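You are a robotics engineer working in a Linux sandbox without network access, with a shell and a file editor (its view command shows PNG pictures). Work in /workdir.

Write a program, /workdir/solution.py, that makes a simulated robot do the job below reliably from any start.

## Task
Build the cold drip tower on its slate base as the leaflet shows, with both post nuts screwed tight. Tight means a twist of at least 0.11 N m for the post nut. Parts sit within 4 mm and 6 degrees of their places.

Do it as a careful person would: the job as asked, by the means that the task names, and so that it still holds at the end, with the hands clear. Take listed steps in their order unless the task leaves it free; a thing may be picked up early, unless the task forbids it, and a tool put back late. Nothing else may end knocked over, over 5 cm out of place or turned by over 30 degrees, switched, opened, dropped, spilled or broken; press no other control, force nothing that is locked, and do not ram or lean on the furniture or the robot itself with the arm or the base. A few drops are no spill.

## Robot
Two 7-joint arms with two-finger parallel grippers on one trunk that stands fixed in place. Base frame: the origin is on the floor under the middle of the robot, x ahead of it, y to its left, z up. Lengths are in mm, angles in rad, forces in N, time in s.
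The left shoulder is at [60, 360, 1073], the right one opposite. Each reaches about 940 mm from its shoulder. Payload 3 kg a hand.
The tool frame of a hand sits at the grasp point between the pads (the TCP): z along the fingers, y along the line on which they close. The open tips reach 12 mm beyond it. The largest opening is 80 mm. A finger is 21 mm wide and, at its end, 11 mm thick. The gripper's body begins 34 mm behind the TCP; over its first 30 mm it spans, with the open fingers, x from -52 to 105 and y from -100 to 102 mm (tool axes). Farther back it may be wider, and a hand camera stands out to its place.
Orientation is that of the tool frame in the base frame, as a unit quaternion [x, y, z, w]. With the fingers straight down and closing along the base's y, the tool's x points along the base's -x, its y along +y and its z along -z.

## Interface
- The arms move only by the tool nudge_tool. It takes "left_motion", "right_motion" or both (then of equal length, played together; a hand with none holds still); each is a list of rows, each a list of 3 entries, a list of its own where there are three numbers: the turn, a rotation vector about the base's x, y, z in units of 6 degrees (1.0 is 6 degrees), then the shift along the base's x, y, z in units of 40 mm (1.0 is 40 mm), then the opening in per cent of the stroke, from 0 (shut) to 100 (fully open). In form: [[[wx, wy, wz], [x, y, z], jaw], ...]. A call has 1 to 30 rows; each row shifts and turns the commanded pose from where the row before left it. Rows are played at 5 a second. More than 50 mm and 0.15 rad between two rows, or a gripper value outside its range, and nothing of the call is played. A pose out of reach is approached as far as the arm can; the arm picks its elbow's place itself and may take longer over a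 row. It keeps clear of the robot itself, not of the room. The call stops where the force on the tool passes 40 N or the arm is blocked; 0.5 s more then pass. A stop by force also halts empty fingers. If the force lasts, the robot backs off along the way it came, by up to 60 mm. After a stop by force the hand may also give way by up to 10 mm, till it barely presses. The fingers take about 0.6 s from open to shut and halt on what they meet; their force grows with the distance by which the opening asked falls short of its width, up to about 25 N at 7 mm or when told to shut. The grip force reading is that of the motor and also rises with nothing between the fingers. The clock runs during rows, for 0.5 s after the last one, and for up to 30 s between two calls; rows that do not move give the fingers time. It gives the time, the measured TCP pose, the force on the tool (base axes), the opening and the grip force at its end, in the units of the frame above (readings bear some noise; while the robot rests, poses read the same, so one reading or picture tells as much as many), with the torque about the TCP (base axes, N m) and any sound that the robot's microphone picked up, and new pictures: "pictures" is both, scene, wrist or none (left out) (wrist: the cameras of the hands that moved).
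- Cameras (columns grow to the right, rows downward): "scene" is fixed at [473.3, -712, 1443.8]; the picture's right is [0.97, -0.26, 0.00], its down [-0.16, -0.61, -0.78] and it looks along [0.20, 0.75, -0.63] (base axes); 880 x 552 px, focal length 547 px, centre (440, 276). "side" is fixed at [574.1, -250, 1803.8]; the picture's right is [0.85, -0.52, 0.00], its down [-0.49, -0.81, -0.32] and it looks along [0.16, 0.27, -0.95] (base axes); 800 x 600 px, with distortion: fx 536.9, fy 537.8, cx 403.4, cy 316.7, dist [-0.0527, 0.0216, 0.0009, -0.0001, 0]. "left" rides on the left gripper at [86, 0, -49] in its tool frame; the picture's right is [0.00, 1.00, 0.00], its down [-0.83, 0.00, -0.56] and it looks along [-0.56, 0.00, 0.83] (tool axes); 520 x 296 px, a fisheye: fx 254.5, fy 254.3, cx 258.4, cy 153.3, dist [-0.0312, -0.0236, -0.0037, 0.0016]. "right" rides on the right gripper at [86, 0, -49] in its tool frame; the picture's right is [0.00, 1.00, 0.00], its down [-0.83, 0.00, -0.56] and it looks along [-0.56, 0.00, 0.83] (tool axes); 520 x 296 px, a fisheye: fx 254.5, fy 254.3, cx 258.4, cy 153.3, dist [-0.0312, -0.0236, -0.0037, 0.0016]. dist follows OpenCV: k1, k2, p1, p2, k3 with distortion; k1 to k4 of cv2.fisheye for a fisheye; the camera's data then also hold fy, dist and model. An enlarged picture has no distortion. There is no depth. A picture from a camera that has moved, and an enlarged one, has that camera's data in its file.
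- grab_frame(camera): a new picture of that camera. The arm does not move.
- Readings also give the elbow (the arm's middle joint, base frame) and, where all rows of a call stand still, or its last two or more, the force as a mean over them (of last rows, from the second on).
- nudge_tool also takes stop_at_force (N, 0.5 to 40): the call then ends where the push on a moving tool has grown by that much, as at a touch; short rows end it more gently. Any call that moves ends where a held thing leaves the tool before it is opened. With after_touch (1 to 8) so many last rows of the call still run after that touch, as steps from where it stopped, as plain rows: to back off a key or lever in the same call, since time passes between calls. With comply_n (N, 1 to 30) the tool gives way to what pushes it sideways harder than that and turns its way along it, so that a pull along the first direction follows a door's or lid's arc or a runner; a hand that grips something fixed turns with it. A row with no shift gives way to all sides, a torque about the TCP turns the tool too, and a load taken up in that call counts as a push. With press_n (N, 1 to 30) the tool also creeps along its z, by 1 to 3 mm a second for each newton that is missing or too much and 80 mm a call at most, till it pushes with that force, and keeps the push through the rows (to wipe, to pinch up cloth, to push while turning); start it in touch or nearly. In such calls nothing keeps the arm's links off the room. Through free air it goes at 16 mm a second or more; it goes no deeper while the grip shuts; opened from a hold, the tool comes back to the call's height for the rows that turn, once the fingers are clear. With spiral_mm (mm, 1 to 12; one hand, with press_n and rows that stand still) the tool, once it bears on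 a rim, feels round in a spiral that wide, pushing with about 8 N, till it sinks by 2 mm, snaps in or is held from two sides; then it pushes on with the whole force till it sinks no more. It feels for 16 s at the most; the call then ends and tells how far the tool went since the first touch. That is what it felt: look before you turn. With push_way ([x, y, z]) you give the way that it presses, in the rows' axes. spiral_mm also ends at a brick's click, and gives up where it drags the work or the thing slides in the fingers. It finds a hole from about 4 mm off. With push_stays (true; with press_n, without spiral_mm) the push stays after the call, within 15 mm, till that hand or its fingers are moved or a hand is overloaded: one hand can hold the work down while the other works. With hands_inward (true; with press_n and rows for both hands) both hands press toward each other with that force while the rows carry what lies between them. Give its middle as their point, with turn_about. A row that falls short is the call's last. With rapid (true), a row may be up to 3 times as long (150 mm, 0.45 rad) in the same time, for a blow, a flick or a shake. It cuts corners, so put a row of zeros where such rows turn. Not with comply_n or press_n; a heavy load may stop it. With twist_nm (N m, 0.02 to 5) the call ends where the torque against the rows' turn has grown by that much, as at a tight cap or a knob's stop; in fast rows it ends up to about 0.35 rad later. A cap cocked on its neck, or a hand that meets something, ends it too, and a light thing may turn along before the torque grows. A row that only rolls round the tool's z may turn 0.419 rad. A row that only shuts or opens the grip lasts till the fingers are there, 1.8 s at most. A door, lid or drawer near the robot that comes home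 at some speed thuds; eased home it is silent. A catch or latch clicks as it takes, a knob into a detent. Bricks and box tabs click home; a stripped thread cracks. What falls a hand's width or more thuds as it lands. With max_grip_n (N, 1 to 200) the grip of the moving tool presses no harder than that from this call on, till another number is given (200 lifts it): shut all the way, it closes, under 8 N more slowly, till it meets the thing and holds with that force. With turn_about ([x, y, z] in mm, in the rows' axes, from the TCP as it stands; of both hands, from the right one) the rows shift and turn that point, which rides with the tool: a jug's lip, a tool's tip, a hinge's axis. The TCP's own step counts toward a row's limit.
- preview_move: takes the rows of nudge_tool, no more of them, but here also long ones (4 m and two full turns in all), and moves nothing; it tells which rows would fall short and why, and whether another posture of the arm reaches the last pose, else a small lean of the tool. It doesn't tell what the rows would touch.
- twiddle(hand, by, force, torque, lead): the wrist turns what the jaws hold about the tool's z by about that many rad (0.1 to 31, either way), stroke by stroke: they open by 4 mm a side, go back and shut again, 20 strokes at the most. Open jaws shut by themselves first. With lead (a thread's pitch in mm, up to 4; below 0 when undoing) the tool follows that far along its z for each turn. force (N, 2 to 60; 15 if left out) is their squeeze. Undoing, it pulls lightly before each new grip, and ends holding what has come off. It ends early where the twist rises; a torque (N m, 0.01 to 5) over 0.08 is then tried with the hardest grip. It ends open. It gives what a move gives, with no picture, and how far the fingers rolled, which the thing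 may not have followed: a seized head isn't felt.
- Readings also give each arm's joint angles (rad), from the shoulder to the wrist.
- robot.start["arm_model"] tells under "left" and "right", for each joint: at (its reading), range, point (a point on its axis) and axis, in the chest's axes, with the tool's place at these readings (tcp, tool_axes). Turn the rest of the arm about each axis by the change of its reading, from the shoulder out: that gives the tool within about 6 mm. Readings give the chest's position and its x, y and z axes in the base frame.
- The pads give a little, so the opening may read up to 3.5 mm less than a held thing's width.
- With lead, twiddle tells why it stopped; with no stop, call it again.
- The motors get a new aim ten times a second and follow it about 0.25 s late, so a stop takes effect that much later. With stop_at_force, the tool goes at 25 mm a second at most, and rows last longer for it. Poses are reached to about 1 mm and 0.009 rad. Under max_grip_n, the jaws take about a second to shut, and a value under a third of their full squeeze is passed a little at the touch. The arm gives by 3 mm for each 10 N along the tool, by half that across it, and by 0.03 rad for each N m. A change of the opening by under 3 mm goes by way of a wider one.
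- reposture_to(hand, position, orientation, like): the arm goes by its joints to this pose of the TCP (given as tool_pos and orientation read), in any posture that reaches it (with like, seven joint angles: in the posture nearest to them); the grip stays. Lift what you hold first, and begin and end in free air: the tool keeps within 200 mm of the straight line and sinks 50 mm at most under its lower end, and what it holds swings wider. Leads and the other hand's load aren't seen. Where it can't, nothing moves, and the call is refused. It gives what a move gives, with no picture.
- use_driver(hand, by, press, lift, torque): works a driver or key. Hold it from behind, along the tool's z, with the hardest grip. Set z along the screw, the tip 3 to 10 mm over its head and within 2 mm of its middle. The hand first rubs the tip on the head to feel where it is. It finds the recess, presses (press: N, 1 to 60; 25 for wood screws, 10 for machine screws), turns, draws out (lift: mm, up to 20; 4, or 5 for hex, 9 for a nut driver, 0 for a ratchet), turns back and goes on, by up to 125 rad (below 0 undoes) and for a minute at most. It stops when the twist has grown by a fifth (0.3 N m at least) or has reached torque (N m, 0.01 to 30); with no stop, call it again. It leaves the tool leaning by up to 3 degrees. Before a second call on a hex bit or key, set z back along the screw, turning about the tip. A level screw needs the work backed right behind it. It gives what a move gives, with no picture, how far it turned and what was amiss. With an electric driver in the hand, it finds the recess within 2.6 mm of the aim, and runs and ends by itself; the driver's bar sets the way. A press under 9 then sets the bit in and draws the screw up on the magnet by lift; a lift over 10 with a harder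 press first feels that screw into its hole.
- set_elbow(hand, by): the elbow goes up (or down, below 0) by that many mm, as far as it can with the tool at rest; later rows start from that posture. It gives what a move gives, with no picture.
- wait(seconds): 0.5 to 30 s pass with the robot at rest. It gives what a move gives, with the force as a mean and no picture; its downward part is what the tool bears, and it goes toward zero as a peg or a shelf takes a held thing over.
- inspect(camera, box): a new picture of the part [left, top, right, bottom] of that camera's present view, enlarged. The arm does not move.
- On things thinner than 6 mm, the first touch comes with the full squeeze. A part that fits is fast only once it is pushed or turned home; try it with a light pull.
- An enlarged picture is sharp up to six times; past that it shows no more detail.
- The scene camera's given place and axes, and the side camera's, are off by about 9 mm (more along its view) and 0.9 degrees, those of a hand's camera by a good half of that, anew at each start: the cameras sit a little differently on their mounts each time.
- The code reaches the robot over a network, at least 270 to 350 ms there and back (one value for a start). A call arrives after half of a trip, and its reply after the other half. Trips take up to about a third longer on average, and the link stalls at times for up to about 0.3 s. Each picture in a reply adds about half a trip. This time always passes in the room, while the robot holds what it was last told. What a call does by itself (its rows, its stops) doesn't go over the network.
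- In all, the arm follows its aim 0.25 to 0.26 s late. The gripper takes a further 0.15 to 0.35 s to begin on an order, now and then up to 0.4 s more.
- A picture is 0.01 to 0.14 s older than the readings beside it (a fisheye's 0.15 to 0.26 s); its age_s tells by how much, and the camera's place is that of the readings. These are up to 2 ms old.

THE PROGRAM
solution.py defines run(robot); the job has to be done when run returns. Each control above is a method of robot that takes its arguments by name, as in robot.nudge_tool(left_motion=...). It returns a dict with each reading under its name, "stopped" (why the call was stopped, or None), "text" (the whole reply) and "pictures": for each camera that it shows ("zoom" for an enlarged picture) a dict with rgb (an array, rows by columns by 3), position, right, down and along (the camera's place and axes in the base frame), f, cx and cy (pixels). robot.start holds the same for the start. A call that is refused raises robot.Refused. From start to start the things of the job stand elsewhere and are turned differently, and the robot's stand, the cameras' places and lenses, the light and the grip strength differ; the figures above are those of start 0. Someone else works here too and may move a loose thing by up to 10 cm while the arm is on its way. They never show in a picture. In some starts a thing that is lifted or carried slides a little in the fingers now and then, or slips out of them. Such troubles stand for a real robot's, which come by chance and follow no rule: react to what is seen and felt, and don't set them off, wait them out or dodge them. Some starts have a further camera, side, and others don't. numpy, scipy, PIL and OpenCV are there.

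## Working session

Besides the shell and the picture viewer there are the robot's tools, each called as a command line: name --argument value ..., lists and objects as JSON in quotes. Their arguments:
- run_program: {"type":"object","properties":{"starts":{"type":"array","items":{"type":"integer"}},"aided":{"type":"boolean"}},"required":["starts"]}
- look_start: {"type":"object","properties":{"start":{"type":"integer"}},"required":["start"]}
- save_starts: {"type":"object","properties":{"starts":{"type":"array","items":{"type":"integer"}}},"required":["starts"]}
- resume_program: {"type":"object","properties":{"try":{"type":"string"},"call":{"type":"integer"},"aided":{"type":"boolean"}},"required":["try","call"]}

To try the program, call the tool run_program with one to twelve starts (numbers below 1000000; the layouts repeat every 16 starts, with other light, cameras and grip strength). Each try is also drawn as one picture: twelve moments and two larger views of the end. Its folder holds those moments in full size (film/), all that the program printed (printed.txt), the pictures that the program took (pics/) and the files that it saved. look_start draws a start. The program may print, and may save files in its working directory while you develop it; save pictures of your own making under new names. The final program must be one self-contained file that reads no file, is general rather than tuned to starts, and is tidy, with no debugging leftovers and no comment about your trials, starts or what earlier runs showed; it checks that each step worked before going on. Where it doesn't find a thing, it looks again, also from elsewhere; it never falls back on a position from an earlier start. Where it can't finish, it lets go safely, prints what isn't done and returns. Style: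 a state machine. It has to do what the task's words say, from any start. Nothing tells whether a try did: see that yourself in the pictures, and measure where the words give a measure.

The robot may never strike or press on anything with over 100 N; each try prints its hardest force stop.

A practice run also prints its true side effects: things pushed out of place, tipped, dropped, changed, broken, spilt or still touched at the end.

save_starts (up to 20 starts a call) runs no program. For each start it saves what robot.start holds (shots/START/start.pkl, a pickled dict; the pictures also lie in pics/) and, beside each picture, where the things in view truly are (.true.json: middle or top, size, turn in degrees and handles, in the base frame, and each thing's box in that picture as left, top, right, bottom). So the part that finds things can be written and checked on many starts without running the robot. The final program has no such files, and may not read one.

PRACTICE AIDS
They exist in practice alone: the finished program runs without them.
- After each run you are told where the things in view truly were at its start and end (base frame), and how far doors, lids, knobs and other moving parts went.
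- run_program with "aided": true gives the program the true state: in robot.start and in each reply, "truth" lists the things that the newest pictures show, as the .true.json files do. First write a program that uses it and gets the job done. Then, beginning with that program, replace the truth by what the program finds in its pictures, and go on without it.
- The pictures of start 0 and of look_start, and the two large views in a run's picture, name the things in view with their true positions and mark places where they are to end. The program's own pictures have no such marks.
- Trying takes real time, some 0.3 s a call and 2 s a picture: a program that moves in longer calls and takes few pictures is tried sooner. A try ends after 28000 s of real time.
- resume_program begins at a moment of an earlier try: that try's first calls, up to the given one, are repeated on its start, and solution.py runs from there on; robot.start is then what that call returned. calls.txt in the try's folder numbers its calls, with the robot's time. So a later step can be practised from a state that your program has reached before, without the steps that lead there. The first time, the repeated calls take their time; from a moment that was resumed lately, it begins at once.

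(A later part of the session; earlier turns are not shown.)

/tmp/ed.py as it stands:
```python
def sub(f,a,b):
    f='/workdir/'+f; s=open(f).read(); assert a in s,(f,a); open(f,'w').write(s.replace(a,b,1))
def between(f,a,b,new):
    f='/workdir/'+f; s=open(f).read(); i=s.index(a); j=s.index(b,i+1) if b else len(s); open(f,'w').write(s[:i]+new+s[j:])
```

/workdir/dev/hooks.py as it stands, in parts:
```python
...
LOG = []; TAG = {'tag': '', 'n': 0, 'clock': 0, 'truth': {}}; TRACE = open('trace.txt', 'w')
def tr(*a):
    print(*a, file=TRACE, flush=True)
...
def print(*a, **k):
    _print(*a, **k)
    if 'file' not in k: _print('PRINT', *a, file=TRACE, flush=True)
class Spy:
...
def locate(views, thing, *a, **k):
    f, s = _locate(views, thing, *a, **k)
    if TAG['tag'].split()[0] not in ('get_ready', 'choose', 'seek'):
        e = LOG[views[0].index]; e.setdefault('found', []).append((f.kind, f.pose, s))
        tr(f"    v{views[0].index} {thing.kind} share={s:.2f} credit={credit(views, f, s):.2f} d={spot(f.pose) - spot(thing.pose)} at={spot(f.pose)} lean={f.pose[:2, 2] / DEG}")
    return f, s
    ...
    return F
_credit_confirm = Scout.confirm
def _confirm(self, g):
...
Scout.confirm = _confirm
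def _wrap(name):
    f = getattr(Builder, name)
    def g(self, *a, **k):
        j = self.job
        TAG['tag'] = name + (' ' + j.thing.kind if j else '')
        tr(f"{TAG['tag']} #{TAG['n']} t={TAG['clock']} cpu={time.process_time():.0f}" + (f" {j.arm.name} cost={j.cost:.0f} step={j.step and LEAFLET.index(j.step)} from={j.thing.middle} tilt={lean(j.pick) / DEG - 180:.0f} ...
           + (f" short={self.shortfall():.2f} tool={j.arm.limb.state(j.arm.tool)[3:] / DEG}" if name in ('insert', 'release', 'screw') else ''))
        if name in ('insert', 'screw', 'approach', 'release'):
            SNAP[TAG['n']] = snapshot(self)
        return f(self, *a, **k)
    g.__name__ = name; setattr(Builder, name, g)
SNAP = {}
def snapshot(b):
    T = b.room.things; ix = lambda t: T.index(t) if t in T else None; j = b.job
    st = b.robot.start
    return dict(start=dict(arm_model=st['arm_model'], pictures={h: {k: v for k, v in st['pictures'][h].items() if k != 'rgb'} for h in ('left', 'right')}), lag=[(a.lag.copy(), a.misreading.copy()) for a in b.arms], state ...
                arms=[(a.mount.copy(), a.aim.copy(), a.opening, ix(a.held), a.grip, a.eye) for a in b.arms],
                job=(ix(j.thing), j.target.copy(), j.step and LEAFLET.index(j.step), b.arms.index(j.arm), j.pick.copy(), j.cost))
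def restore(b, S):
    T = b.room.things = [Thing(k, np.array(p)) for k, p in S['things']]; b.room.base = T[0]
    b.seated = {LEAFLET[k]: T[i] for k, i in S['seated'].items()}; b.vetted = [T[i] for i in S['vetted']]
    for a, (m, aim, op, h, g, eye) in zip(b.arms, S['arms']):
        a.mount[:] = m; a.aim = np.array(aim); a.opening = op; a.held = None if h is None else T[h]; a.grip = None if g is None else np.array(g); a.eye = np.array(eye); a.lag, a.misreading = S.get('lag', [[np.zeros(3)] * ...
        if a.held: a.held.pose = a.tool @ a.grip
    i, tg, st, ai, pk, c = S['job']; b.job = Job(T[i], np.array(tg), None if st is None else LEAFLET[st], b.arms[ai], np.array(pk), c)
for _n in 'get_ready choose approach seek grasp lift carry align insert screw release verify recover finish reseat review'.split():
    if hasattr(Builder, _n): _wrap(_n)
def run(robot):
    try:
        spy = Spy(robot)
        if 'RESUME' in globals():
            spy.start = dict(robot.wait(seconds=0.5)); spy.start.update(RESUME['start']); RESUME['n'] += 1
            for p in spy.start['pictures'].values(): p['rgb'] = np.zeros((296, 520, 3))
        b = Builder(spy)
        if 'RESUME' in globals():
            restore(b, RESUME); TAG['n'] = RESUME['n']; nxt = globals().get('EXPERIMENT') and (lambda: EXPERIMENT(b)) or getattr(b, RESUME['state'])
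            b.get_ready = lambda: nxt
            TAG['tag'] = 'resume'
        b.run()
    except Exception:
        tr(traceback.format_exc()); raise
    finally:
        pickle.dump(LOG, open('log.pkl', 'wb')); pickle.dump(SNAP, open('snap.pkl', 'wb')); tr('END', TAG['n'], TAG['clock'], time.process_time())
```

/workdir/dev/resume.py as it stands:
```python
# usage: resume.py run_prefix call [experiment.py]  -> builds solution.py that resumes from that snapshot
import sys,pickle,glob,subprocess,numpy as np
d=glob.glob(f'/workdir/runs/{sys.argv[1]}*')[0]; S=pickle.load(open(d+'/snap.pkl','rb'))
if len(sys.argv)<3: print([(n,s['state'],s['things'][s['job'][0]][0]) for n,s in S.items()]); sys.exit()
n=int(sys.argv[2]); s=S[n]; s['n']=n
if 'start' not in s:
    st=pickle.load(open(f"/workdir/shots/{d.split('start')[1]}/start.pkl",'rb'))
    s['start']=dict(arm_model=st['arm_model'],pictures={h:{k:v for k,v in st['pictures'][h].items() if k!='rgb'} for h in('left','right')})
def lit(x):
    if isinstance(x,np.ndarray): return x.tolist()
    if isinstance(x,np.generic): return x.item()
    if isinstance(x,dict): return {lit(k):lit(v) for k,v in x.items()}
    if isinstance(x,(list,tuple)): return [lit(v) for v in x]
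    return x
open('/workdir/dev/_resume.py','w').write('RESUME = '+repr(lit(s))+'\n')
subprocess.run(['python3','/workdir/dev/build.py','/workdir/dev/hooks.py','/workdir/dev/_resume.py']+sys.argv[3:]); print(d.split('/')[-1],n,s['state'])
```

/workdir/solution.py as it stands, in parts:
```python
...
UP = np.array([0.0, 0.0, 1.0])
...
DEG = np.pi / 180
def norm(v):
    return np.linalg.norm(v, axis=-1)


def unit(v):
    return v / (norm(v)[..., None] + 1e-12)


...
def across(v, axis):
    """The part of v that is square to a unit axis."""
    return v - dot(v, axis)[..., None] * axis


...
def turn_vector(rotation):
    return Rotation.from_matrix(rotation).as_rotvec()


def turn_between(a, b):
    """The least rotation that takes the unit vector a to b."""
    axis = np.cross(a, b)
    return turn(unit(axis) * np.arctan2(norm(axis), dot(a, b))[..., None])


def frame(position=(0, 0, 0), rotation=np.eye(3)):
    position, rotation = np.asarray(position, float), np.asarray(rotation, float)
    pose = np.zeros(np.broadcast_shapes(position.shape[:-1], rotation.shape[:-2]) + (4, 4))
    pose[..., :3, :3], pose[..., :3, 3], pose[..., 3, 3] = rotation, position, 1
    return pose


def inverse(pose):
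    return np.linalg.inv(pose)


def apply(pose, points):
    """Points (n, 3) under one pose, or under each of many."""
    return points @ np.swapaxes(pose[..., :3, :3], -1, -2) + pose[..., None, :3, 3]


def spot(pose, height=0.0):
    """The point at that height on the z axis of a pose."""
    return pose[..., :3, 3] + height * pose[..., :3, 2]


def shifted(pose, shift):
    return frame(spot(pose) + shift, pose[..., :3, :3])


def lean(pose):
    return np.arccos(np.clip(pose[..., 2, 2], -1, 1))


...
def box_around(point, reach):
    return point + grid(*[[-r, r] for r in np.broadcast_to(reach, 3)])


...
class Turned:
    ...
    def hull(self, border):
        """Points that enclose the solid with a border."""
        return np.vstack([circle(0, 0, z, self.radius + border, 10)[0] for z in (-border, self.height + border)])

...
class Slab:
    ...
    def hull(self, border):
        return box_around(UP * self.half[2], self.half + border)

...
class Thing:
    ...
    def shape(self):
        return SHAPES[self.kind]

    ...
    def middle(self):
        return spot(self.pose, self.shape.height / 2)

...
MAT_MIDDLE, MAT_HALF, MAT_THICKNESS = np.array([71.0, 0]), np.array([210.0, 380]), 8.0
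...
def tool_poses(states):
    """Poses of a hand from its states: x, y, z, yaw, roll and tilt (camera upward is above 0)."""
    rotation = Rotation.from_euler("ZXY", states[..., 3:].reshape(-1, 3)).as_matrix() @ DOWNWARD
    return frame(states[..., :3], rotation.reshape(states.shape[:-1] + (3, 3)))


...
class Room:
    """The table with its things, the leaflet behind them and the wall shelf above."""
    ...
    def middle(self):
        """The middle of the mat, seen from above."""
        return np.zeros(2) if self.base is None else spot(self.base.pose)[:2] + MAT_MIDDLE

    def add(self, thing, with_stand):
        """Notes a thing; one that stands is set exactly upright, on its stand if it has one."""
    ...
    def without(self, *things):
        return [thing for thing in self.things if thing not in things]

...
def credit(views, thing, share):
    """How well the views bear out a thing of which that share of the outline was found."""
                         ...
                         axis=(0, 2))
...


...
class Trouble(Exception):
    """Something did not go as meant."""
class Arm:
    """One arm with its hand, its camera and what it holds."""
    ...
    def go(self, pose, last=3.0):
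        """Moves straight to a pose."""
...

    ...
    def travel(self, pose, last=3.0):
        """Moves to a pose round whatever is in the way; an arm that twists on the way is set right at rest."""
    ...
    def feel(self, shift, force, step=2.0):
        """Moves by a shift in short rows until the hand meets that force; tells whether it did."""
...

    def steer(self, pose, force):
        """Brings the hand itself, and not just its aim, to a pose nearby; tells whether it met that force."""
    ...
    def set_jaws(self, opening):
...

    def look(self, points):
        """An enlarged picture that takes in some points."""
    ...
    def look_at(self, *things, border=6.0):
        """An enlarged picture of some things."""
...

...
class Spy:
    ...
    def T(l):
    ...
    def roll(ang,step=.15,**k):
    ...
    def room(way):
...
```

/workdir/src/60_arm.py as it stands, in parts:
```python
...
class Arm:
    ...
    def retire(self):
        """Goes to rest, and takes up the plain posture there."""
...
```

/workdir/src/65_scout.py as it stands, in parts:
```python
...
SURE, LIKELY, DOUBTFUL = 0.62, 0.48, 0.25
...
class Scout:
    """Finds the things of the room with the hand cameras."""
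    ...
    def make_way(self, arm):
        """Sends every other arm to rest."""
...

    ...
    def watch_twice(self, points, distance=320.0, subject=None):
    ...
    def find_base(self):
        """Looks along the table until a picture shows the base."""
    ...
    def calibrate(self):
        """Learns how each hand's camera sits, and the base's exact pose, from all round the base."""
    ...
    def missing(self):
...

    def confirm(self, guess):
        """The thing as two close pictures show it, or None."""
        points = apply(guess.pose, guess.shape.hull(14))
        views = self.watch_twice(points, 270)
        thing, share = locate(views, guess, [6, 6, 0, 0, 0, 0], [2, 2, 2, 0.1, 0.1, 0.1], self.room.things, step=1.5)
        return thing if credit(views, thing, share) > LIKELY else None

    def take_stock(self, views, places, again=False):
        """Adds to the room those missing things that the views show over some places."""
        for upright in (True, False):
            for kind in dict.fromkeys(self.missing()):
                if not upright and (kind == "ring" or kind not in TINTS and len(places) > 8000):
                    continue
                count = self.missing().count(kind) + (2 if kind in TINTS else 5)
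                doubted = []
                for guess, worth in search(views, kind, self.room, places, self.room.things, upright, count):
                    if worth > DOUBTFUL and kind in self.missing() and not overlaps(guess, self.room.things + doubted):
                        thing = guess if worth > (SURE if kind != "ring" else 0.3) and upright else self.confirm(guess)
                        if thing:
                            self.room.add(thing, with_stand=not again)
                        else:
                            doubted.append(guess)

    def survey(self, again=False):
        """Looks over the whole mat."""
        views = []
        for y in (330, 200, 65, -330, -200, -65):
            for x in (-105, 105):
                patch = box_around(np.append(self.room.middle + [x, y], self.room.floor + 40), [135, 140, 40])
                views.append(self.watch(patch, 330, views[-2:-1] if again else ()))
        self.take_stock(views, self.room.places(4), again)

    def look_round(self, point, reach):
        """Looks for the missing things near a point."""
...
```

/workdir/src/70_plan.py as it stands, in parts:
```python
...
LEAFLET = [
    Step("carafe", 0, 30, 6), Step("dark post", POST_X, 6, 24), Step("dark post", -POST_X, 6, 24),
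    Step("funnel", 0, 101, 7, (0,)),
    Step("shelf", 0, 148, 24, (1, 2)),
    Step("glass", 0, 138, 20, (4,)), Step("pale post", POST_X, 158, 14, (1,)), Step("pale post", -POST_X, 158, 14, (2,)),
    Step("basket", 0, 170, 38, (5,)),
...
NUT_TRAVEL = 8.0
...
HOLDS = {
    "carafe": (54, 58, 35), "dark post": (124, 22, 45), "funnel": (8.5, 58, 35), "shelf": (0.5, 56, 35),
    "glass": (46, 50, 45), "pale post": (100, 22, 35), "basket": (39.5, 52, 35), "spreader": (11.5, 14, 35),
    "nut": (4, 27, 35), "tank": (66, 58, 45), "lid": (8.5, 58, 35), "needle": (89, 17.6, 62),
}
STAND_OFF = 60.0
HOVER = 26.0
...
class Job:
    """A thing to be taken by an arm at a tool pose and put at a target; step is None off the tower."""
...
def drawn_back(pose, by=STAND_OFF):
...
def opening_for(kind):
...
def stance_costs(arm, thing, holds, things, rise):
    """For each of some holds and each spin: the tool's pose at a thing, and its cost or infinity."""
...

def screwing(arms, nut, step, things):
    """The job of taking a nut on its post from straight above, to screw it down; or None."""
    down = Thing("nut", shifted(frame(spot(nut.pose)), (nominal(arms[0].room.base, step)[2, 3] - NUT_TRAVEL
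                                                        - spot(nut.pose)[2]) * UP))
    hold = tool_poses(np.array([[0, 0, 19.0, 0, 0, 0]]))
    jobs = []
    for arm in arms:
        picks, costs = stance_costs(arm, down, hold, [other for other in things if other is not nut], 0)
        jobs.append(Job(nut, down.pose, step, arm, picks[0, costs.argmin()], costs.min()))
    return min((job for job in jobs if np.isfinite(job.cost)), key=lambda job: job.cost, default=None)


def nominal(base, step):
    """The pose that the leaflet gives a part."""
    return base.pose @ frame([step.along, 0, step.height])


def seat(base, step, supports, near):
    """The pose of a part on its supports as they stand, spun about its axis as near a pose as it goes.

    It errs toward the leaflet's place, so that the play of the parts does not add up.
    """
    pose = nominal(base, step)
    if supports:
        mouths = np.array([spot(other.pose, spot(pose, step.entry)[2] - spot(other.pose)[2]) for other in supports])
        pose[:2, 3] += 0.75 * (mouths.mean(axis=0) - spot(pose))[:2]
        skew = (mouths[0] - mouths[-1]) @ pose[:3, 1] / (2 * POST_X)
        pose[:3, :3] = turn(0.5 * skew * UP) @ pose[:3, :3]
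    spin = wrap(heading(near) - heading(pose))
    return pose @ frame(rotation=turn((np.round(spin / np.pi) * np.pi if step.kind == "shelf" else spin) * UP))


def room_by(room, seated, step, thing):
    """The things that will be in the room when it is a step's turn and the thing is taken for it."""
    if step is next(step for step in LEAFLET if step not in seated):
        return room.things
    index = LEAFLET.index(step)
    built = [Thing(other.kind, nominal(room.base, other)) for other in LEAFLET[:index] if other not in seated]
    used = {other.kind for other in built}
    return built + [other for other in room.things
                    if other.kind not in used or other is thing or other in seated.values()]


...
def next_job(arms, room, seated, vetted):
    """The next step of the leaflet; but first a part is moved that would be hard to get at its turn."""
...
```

```bash
cd /workdir && cat > src/80_builder.py <<'EOF'


# -------------------------------------------------------------------------------- state machine

SETBACKS_ALLOWED = 16
SURVEYS_ALLOWED = 3
PROBES = [(0, 0), (1.2, 0), (-1.2, 0), (0, 1.2), (0, -1.2), (0, 0)]
NUT_PUSH, NUT_SNUG, NUT_TIGHT = 7.0, 0.16, 0.24
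NUT_STROKES = 16


class Builder:
    """The state machine. Each state is a method that returns the next state, or None at the end."""

    def __init__(self, robot):
        self.robot, self.room = robot, Room()
        self.arms = [Arm(robot, name, self.room) for name in ("left", "right")]
        self.scout = Scout(self.arms, self.room)
        self.seated, self.tight, self.vetted = {}, set(), []
        self.job = None
        self.setbacks = self.surveys = 0

    def run(self):
        state = self.get_ready
        while state and self.setbacks < SETBACKS_ALLOWED + 6:
            try:
                state = state()
            except (Trouble, self.robot.Refused) as trouble:
                print(f"{state.__name__}: {trouble}")
                self.setbacks += 1
                state = self.recover
        undone = [step.kind for step in LEAFLET if step not in self.seated]
        undone += ["tightening a nut" for _ in self.slack_nuts()]
        print("not done: " + ", ".join(undone) if undone else "the tower is built")

    def slack_nuts(self):
        return [step for step in self.seated if step.kind == "nut" and step not in self.tight]

    # Choosing what to do

    def get_ready(self):
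        for arm in self.arms:
            arm.go(arm.rest, last=8.0)
        self.scout.find_base()
        self.scout.calibrate()
        return self.choose

    def choose(self):
        self.job = None
        todo = [step for step in LEAFLET if step not in self.seated]
        if self.setbacks >= SETBACKS_ALLOWED or not todo and not self.slack_nuts():
            return self.finish
        if not set(self.scout.missing()) - {"ring"}:
            self.surveys = 1
        elif self.surveys < SURVEYS_ALLOWED:
            return self.survey
        for step in self.slack_nuts():
            self.job = screwing(self.arms, self.seated[step], step, self.room.things)
            return self.approach if self.job else self.finish
        self.job = next_job(self.arms, self.room, self.seated, self.vetted)
        return self.approach if self.job else self.finish

    def survey(self):
        self.surveys += 1
        self.scout.survey(again=self.surveys > 1)
        return self.choose

    # Fetching

    def sight(self, reach):
        """Finds the job's thing where it stands before the open hand; the pick follows it."""
        job, thing = self.job, self.job.thing
        view = job.arm.look_at(thing, border=reach + 5)
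        swing = 0.02 if thing.shape.height > 100 else 0.003
        spread = [2, 2, 0.3, swing, swing, 0.03] if lean(thing.pose) < 4 * DEG else [2, 2, 1, 0.05, 0.05, 0.05]
        found, share = locate([view], thing, [reach, reach, 0, 0, 0, 0], spread, self.room.things)
        if share < 0.55 and credit([view], found, share) < 0.35:
            raise Trouble(f"the {thing.kind} is not where it was")
        job.pick = found.pose @ inverse(thing.pose) @ job.pick
        thing.pose = found.pose

    def approach(self):
        job, arm = self.job, self.job.arm
        self.scout.make_way(arm)
        arm.opening = opening_for(job.thing.kind)
        arm.travel(drawn_back(job.pick))
        self.sight(8)
        arm.go(drawn_back(job.pick, STAND_OFF - 10))
        if arm.feel(spot(drawn_back(job.pick, 6)) - spot(arm.aim), 6, step=4):
            raise Trouble(f"the hand met something over the {job.thing.kind}")
        return self.screw if job.step in self.seated else self.grasp

    def clasp(self):
        """Shuts the fingers on the job's thing."""
        arm, kind = self.job.arm, self.job.thing.kind
        arm.set_jaws(0)
        if abs(arm.gap + 1.5 - HOLDS[kind][1]) > 3.5:
            raise Trouble(f"the fingers closed to {arm.gap} mm on the {kind}")

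    def grasp(self):
        job, arm = self.job, self.job.arm
        self.sight(4)
        if arm.steer(job.pick, force=6):
            raise Trouble(f"the hand met something at the {job.thing.kind}")
        self.clasp()
        job.origin = job.thing.pose
        arm.hold(job.thing)
        return self.lift

    def lift(self):
        arm = self.job.arm
        if arm.feel(HOLDS[arm.held.kind][2] * UP, 15, step=5):
            raise Trouble(f"the {arm.held.kind} does not come up")
        self.gauge(arm.look_at(arm.held, border=10))
        return self.carry

    def gauge(self, view):
        """Measures how the held thing sits in the fingers; its height there is kept unless it has slid."""
        arm, thing = self.job.arm, self.job.thing
        side = arm.tool[:3, 1]
        axes = np.column_stack([np.cross(side, unit(across(UP, side))), side, unit(across(UP, side))])

        def fit(start, search, slide, step=1.0):
            spread = [2, 1, slide, 0.008, 0.02, 0.01]
            return locate([view], start, search, spread, self.room.without(thing), spot(arm.tool), axes, step)

        found, share = fit(thing, [3, 1, 5, 0, 0.05, 0], 3)
        if share < 0.55:
            found, share = max((found, share), fit(thing, [10, 0, 20, 0, 0.5, 0], 3, 2.0), key=lambda pair: pair[1])
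        if share < 0.35:
            raise Trouble(f"the {thing.kind} is not to be seen in the fingers")
        sunk = (found.middle - thing.middle) @ axes[:, 2]
        if abs(sunk) < 1.2:
            found = fit(Thing(thing.kind, shifted(found.pose, -sunk * axes[:, 2])), [2, 0, 0, 0, 0, 0], 0)[0]
        thing.pose = found.pose
        arm.hold(thing)

    def carry(self):
        job, arm = self.job, self.job.arm
        poses, costs = stance_costs(arm, Thing(job.thing.kind, job.target), inverse(arm.grip)[None],
                                    self.room.without(job.thing), HOVER + job.entry)
        if not np.isfinite(costs.min()):
            raise Trouble(f"the {job.thing.kind} can't be set down as it is held")
        pose = poses[0, costs.argmin()]
        job.target = pose @ arm.grip
        arm.travel(shifted(pose, (HOVER + job.entry) * UP))
        return self.align

    # Seating

    def size_up(self):
        """Measures the held thing and its seat in one picture."""
        job, arm = self.job, self.job.arm
        mouth = box_around(spot(job.target, job.entry), [job.thing.shape.radius + 12] * 2 + [15])
        view = arm.look(np.vstack([mouth, apply(arm.held.pose, arm.held.shape.hull(8))]))
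        self.gauge(view)
        if job.step:
            supports = [self.seated[LEAFLET[k]] for k in job.step.supports]
            for support in supports:
                found, share = locate([view], support, [1, 1, 0, 0, 0, 0], [1, 1, 0, 0, 0, 0], self.room.things)
                if share > 0.55:
                    support.pose = shifted(support.pose, 0.7 * (spot(found.pose) - spot(support.pose)))
            job.target = seat(self.room.base, job.step, supports, job.target)

    def hover(self, gap, aside=(0, 0)):
        """Holds the thing upright, with its foot that far over the mouth of its seat."""
        job, arm = self.job, self.job.arm
        pose = shifted(job.target, [*aside, job.entry + gap]) @ inverse(arm.grip)
        if norm(turn_vector(pose[:3, :3] @ arm.tool[:3, :3].T)) > 6 * DEG:
            raise Trouble(f"the {job.thing.kind} has turned in the fingers")
        arm.steer(pose, force=5)

    def align(self):
        for gap in (12, 3):
            self.size_up()
            self.hover(gap)
        return self.insert

    def shortfall(self):
        return self.job.thing.middle[2] - Thing(self.job.thing.kind, self.job.target).middle[2]

    def lower(self, force):
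        """Lowers the held thing until it meets that force; a nut is not pushed onto its thread."""
        beyond = 0 if self.job.step and self.job.step.kind == "nut" else 4
        self.job.arm.feel(-max(self.shortfall() + beyond, 0.5) * UP, force, step=1.5)

    def insert(self):
        job, arm = self.job, self.job.arm
        for aside in PROBES:
            self.lower(3.5)
            if self.shortfall() > 2:
                self.size_up()
            if 2 < self.shortfall() < job.entry - 2.5:
                self.hover(self.shortfall() - job.entry)
                self.lower(11)
            if self.shortfall() < max(2, job.entry - 2.5):
                return self.release
            arm.feel(3 * UP, 10)
            self.hover(2.5, aside)
        raise Trouble(f"the {job.thing.kind} does not enter its seat")

    def regrip(self):
        """Lets go of the nut, winds the wrist back and takes the nut anew."""
        job, arm = self.job, self.job.arm
        job.tries += 1
        if job.tries > NUT_STROKES:
            raise Trouble("the nut does not come tight")
        arm.opening = HOLDS["nut"][1] + 11
        arm.steer(frame(spot(job.pick), turn_between(arm.tool[:3, 2], -UP) @ arm.tool[:3, :3]), force=20)
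        arm.roll(-2 * np.pi, 0.4)
        self.clasp()

    def screw(self):
        """Gives the nut one stroke; the push keeps its post from turning along."""
        self.regrip()
        stopped = self.job.arm.roll(2 * np.pi, 0.3, press_n=NUT_PUSH, twist_nm=NUT_SNUG)
        return self.tighten if stopped else self.screw

    def tighten(self):
        self.regrip()
        if "torque" not in (self.job.arm.roll(1.1, 0.04, press_n=NUT_PUSH, twist_nm=NUT_TIGHT) or ""):
            return self.screw
        self.tight.add(self.job.step)
        return self.release

    def release(self):
        job, arm = self.job, self.job.arm
        arm.held, job.thing.pose = None, job.target
        arm.set_jaws(opening_for(job.thing.kind))
        arm.go(drawn_back(arm.aim))
        return self.verify

    # Checking

    def verify(self):
        job, thing = self.job, self.job.thing
        view = job.arm.look_at(thing, border=10)
        found, share = locate([view], thing, [3, 3, 7, 0, 0, 0], [2, 2, 2, 0.02, 0.02, 0.02], self.room.things)
        if share < 0.35 or not matches(found, job.target):
            raise Trouble(f"the {thing.kind} is not seen in its place")
        thing.pose = locate([view], thing, [3, 3, 0, 0, 0, 0], [2, 2, 0, 0, 0, 0.01], self.room.things)[0].pose
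        return self.note

    def note(self):
        """Notes whether the job's thing, where it was last seen, is in its place on the tower."""
        step, thing = self.job.step, self.job.thing
        if step:
            self.seated.pop(step, None)
            if matches(thing, nominal(self.room.base, step)):
                self.seated[step] = thing
            if step.kind == "nut" and matches(thing, screwed_down(self.room.base, step)):
                self.seated[step] = thing
            else:
                self.tight.discard(step)
        return self.choose

    def finish(self):
        self.job = None
        self.scout.make_way(None)
        return None

    # Setbacks

    def recover(self):
        """Draws back from where it went wrong, and goes on with the thing if it is still in the fingers."""
        job = self.job
        if not job:
            for arm in self.arms:
                arm.feel(20 * UP, 15, step=5)
            return self.choose if self.room.base or self.setbacks >= SETBACKS_ALLOWED else self.get_ready
        arm = job.arm
        if not arm.held:
            arm.shunned.append(job.pick)
            arm.set_jaws(max(arm.gap, opening_for(job.thing.kind)))
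            arm.feel(spot(drawn_back(arm.aim, 40)) - spot(arm.aim), 15, step=5)
            return self.recheck
        job.tries += 1
        if job.tries > 4 or self.setbacks > SETBACKS_ALLOWED + 1:
            return self.let_go
        arm.shunned.append(job.target @ inverse(arm.grip))
        if norm((spot(job.thing.pose) - spot(job.target))[:2]) < 20:
            arm.feel(max(HOVER + job.entry - self.shortfall(), 1) * UP, 15, step=4)
        if job.tries > 2 or self.setbacks >= SETBACKS_ALLOWED:
            job.step, job.target = None, job.origin
        return self.lift if norm(spot(job.thing.pose) - spot(job.origin)) < 20 else self.carry

    def let_go(self):
        """Sets the held thing down on whatever is under it."""
        arm = self.job.arm
        arm.feel((self.room.floor - MAT_THICKNESS - spot(arm.tool)[2]) * UP, 4, step=4)
        self.job.target = self.job.thing.pose
        return self.release

    def recheck(self):
        """Looks from two sides whether the job's thing is about where it should be."""
        thing, share, _ = self.scout.examine(self.job.thing)
        if share < 0.5:
            return self.seek
        self.job.thing.pose = thing.pose
        return self.note

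    def seek(self):
        job, self.job = self.job, None
        self.room.things.remove(job.thing)
        self.seated.pop(job.step, None)
        self.tight.discard(job.step)
        self.scout.look_round(job.thing.middle, 150)
        return self.choose


def run(robot):
    Builder(robot).run()
EOF
python3 - <<'EOF'
import sys; sys.path.insert(0,'/tmp')
from ed import *
f='src/70_plan.py'
between(f,'def screwing(','def seat(','''def nominal(base, step):
    """The pose that the leaflet gives a part."""
    return base.pose @ frame([step.along, 0, step.height])


def screwed_down(base, step):
    return shifted(nominal(base, step), -NUT_TRAVEL * UP)


def matches(thing, pose):
    """Whether a thing is at a pose, but for a spin that leaves it the same."""
    off = thing.middle - Thing(thing.kind, pose).middle
    swing = norm(thing.pose[:3, 2] - pose[:3, 2])
    if thing.kind == "shelf":
        swing = max(swing, norm(np.cross(thing.pose[:3, 0], pose[:3, 0])))
    return norm(off[:2]) < 4 and abs(off[2]) < 3 and swing < 5 * DEG


def screwing(arms, nut, step, things):
    """The job of taking a nut on its post from straight above, to screw it down; or None."""
    down = screwed_down(arms[0].room.base, step)
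    down[:2, 3] = spot(nut.pose)[:2]
    hold, jobs = tool_poses(np.array([[0, 0, 19.0, 0, 0, 0]])), []
    for arm in arms:
        picks, costs = stance_costs(arm, Thing("nut", down), hold, [other for other in things if other is not nut], 0)
        jobs.append(Job(nut, down, step, arm, picks[0, costs.argmin()], costs.min()))
    return min((job for job in jobs if np.isfinite(job.cost)), key=lambda job: job.cost, default=None)


''')
f='src/65_scout.py'
between(f,'    def confirm(','    def take_stock','''    def examine(self, guess):
        """A thing as two close pictures show it, the share of its outline in them, and its credit."""
        views = self.watch_twice(apply(guess.pose, guess.shape.hull(14)), 270, guess)
        swing = 4 / max(guess.shape.radius, guess.shape.height / 1.5)
        thing, share = locate(views, guess, [6, 6, 6, swing, swing, 0], [2, 2, 2, 0.1, 0.1, 0.1],
                              self.room.things, step=2.0)
        return thing, share, credit(views, thing, share)

''')
between(f,'''                        thing = guess if worth >''','    def survey','''                        thing = guess
                        if not upright or worth < SURE and kind != "ring":
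                            thing, _, worth = self.examine(guess)
                        if worth > (LIKELY if kind != "ring" else 0.3):
                            self.room.add(thing, with_stand=not again)
                        else:
                            doubted.append(guess)

''')
f='dev/hooks.py'
between(f,'_credit_confirm = Scout.confirm','def _wrap','''_examine = Scout.examine
def _confirm(self, g):
    t, s, c = _examine(self, g); tr(f"    examine {g.kind} {g.middle} v{len(LOG) - 1} ->", t.middle, round(lean(t.pose) / DEG), round(s, 2), round(c, 2)); return t, s, c
Scout.examine = _confirm
''')
sub(f,"'get_ready choose approach seek grasp lift carry align insert screw release verify recover finish reseat review'","'get_ready choose survey approach seek grasp lift carry align insert screw tighten release verify recover let_go recheck finish review'")
sub(f,"not in ('get_ready', 'choose', 'seek')","not in ('get_ready', 'choose', 'seek', 'survey')")
sub(f,"if name in ('insert', 'screw', 'approach', 'release'):","if name in ('insert', 'approach', 'release'):")
sub(f,"vetted=[ix(t) for t in b.vetted if t in T],","vetted=[ix(t) for t in b.vetted if t in T], tight=[LEAFLET.index(s) for s in b.tight],")
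sub(f,"b.vetted = [T[i] for i in S['vetted']]","b.vetted = [T[i] for i in S['vetted']]; b.tight = {LEAFLET[k] for k in S.get('tight', [])}; b.surveys = 1")
sub(f,"        if a.held: a.held.pose = a.tool @ a.grip","        if a.held: a.held.pose = a.tool @ a.grip; a.width = a.gap")
sub(f,"np.array(pk), c)","np.array(pk), c, T[i].pose)")
sub(f,"""        return f(self, *a, **k)
    g.__name__""","""        if AIDED and name in ('verify', 'screw', 'tighten', 'finish') and j:
            self.robot.grab_frame(camera=j.arm.name); TAG['n'] -= 0; P = j.thing.middle
            tr('    TRUTH', [(t['name'][-7:], [int(c) for c in t['centre']], int(t['yaw']), t['tilt']) for t in TAG['truth'] if norm(np.array(t['centre']) - P) < (100 if j.thing.kind == 'nut' else 15)])
        return f(self, *a, **k)
    g.__name__""")
sub(f,"def run(robot):\n    try:","def run(robot):\n    global AIDED; AIDED = 'truth' in robot.start\n    try:")
sub(f,"        b.run()\n","        b.run()\n")
EOF
cat > dev/x5.py <<'EOF'
def EXPERIMENT(b):
    for a in b.arms:
        a.aim=a.tool; a.lag[:]=0; a.opening=80; a.set_jaws(80)
    for s,t in b.seated.items(): t.pose=nominal(b.room.base,s)
    a=b.arms[0]; a.go(shifted(a.aim,50*UP)); b.arms[1].go(b.arms[1].rest); a.retire()
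    return b.choose
EOF
grep -n "ROLL_MIDDLE\|\.force\|\.elbow\|untwist\|twisted\|confirm" src/*.py | head -20; python3 dev/resume.py 015_start9 304 dev/x5.py; python3 -m pyflakes solution.py 2>/dev/null | head
```

```text
src/50_room.py:33:    ROLL_MIDDLE, ROLL_RANGE = -0.785, 2.86
src/50_room.py:43:        about = np.arctan2(out[:, 1], out[:, 0]) + self.side * (self.ROLL_MIDDLE + self.posture(many)[2])
src/50_room.py:65:        roll = wrap(-self.side * roll - self.ROLL_MIDDLE)
src/60_arm.py:149:        wound = -self.limb.side * (self.joints[6] - Limb.ROLL_MIDDLE)
1902 lines
015_start9 304 approach
```

```bash
cd /workdir && wc -l src/*.py && cat dev/x5.py
```

```text
  106 src/10_head.py
  170 src/20_shapes.py
   69 src/30_parts.py
  275 src/40_vision.py
  204 src/50_room.py
   92 src/55_search.py
  189 src/60_arm.py
  127 src/65_scout.py
  244 src/70_plan.py
  312 src/80_builder.py
 1788 total
def EXPERIMENT(b):
    for a in b.arms:
        a.aim=a.tool; a.lag[:]=0; a.opening=80; a.set_jaws(80)
    for s,t in b.seated.items(): t.pose=nominal(b.room.base,s)
    a=b.arms[0]; a.go(shifted(a.aim,50*UP)); b.arms[1].go(b.arms[1].rest); a.retire()
    return b.choose
```

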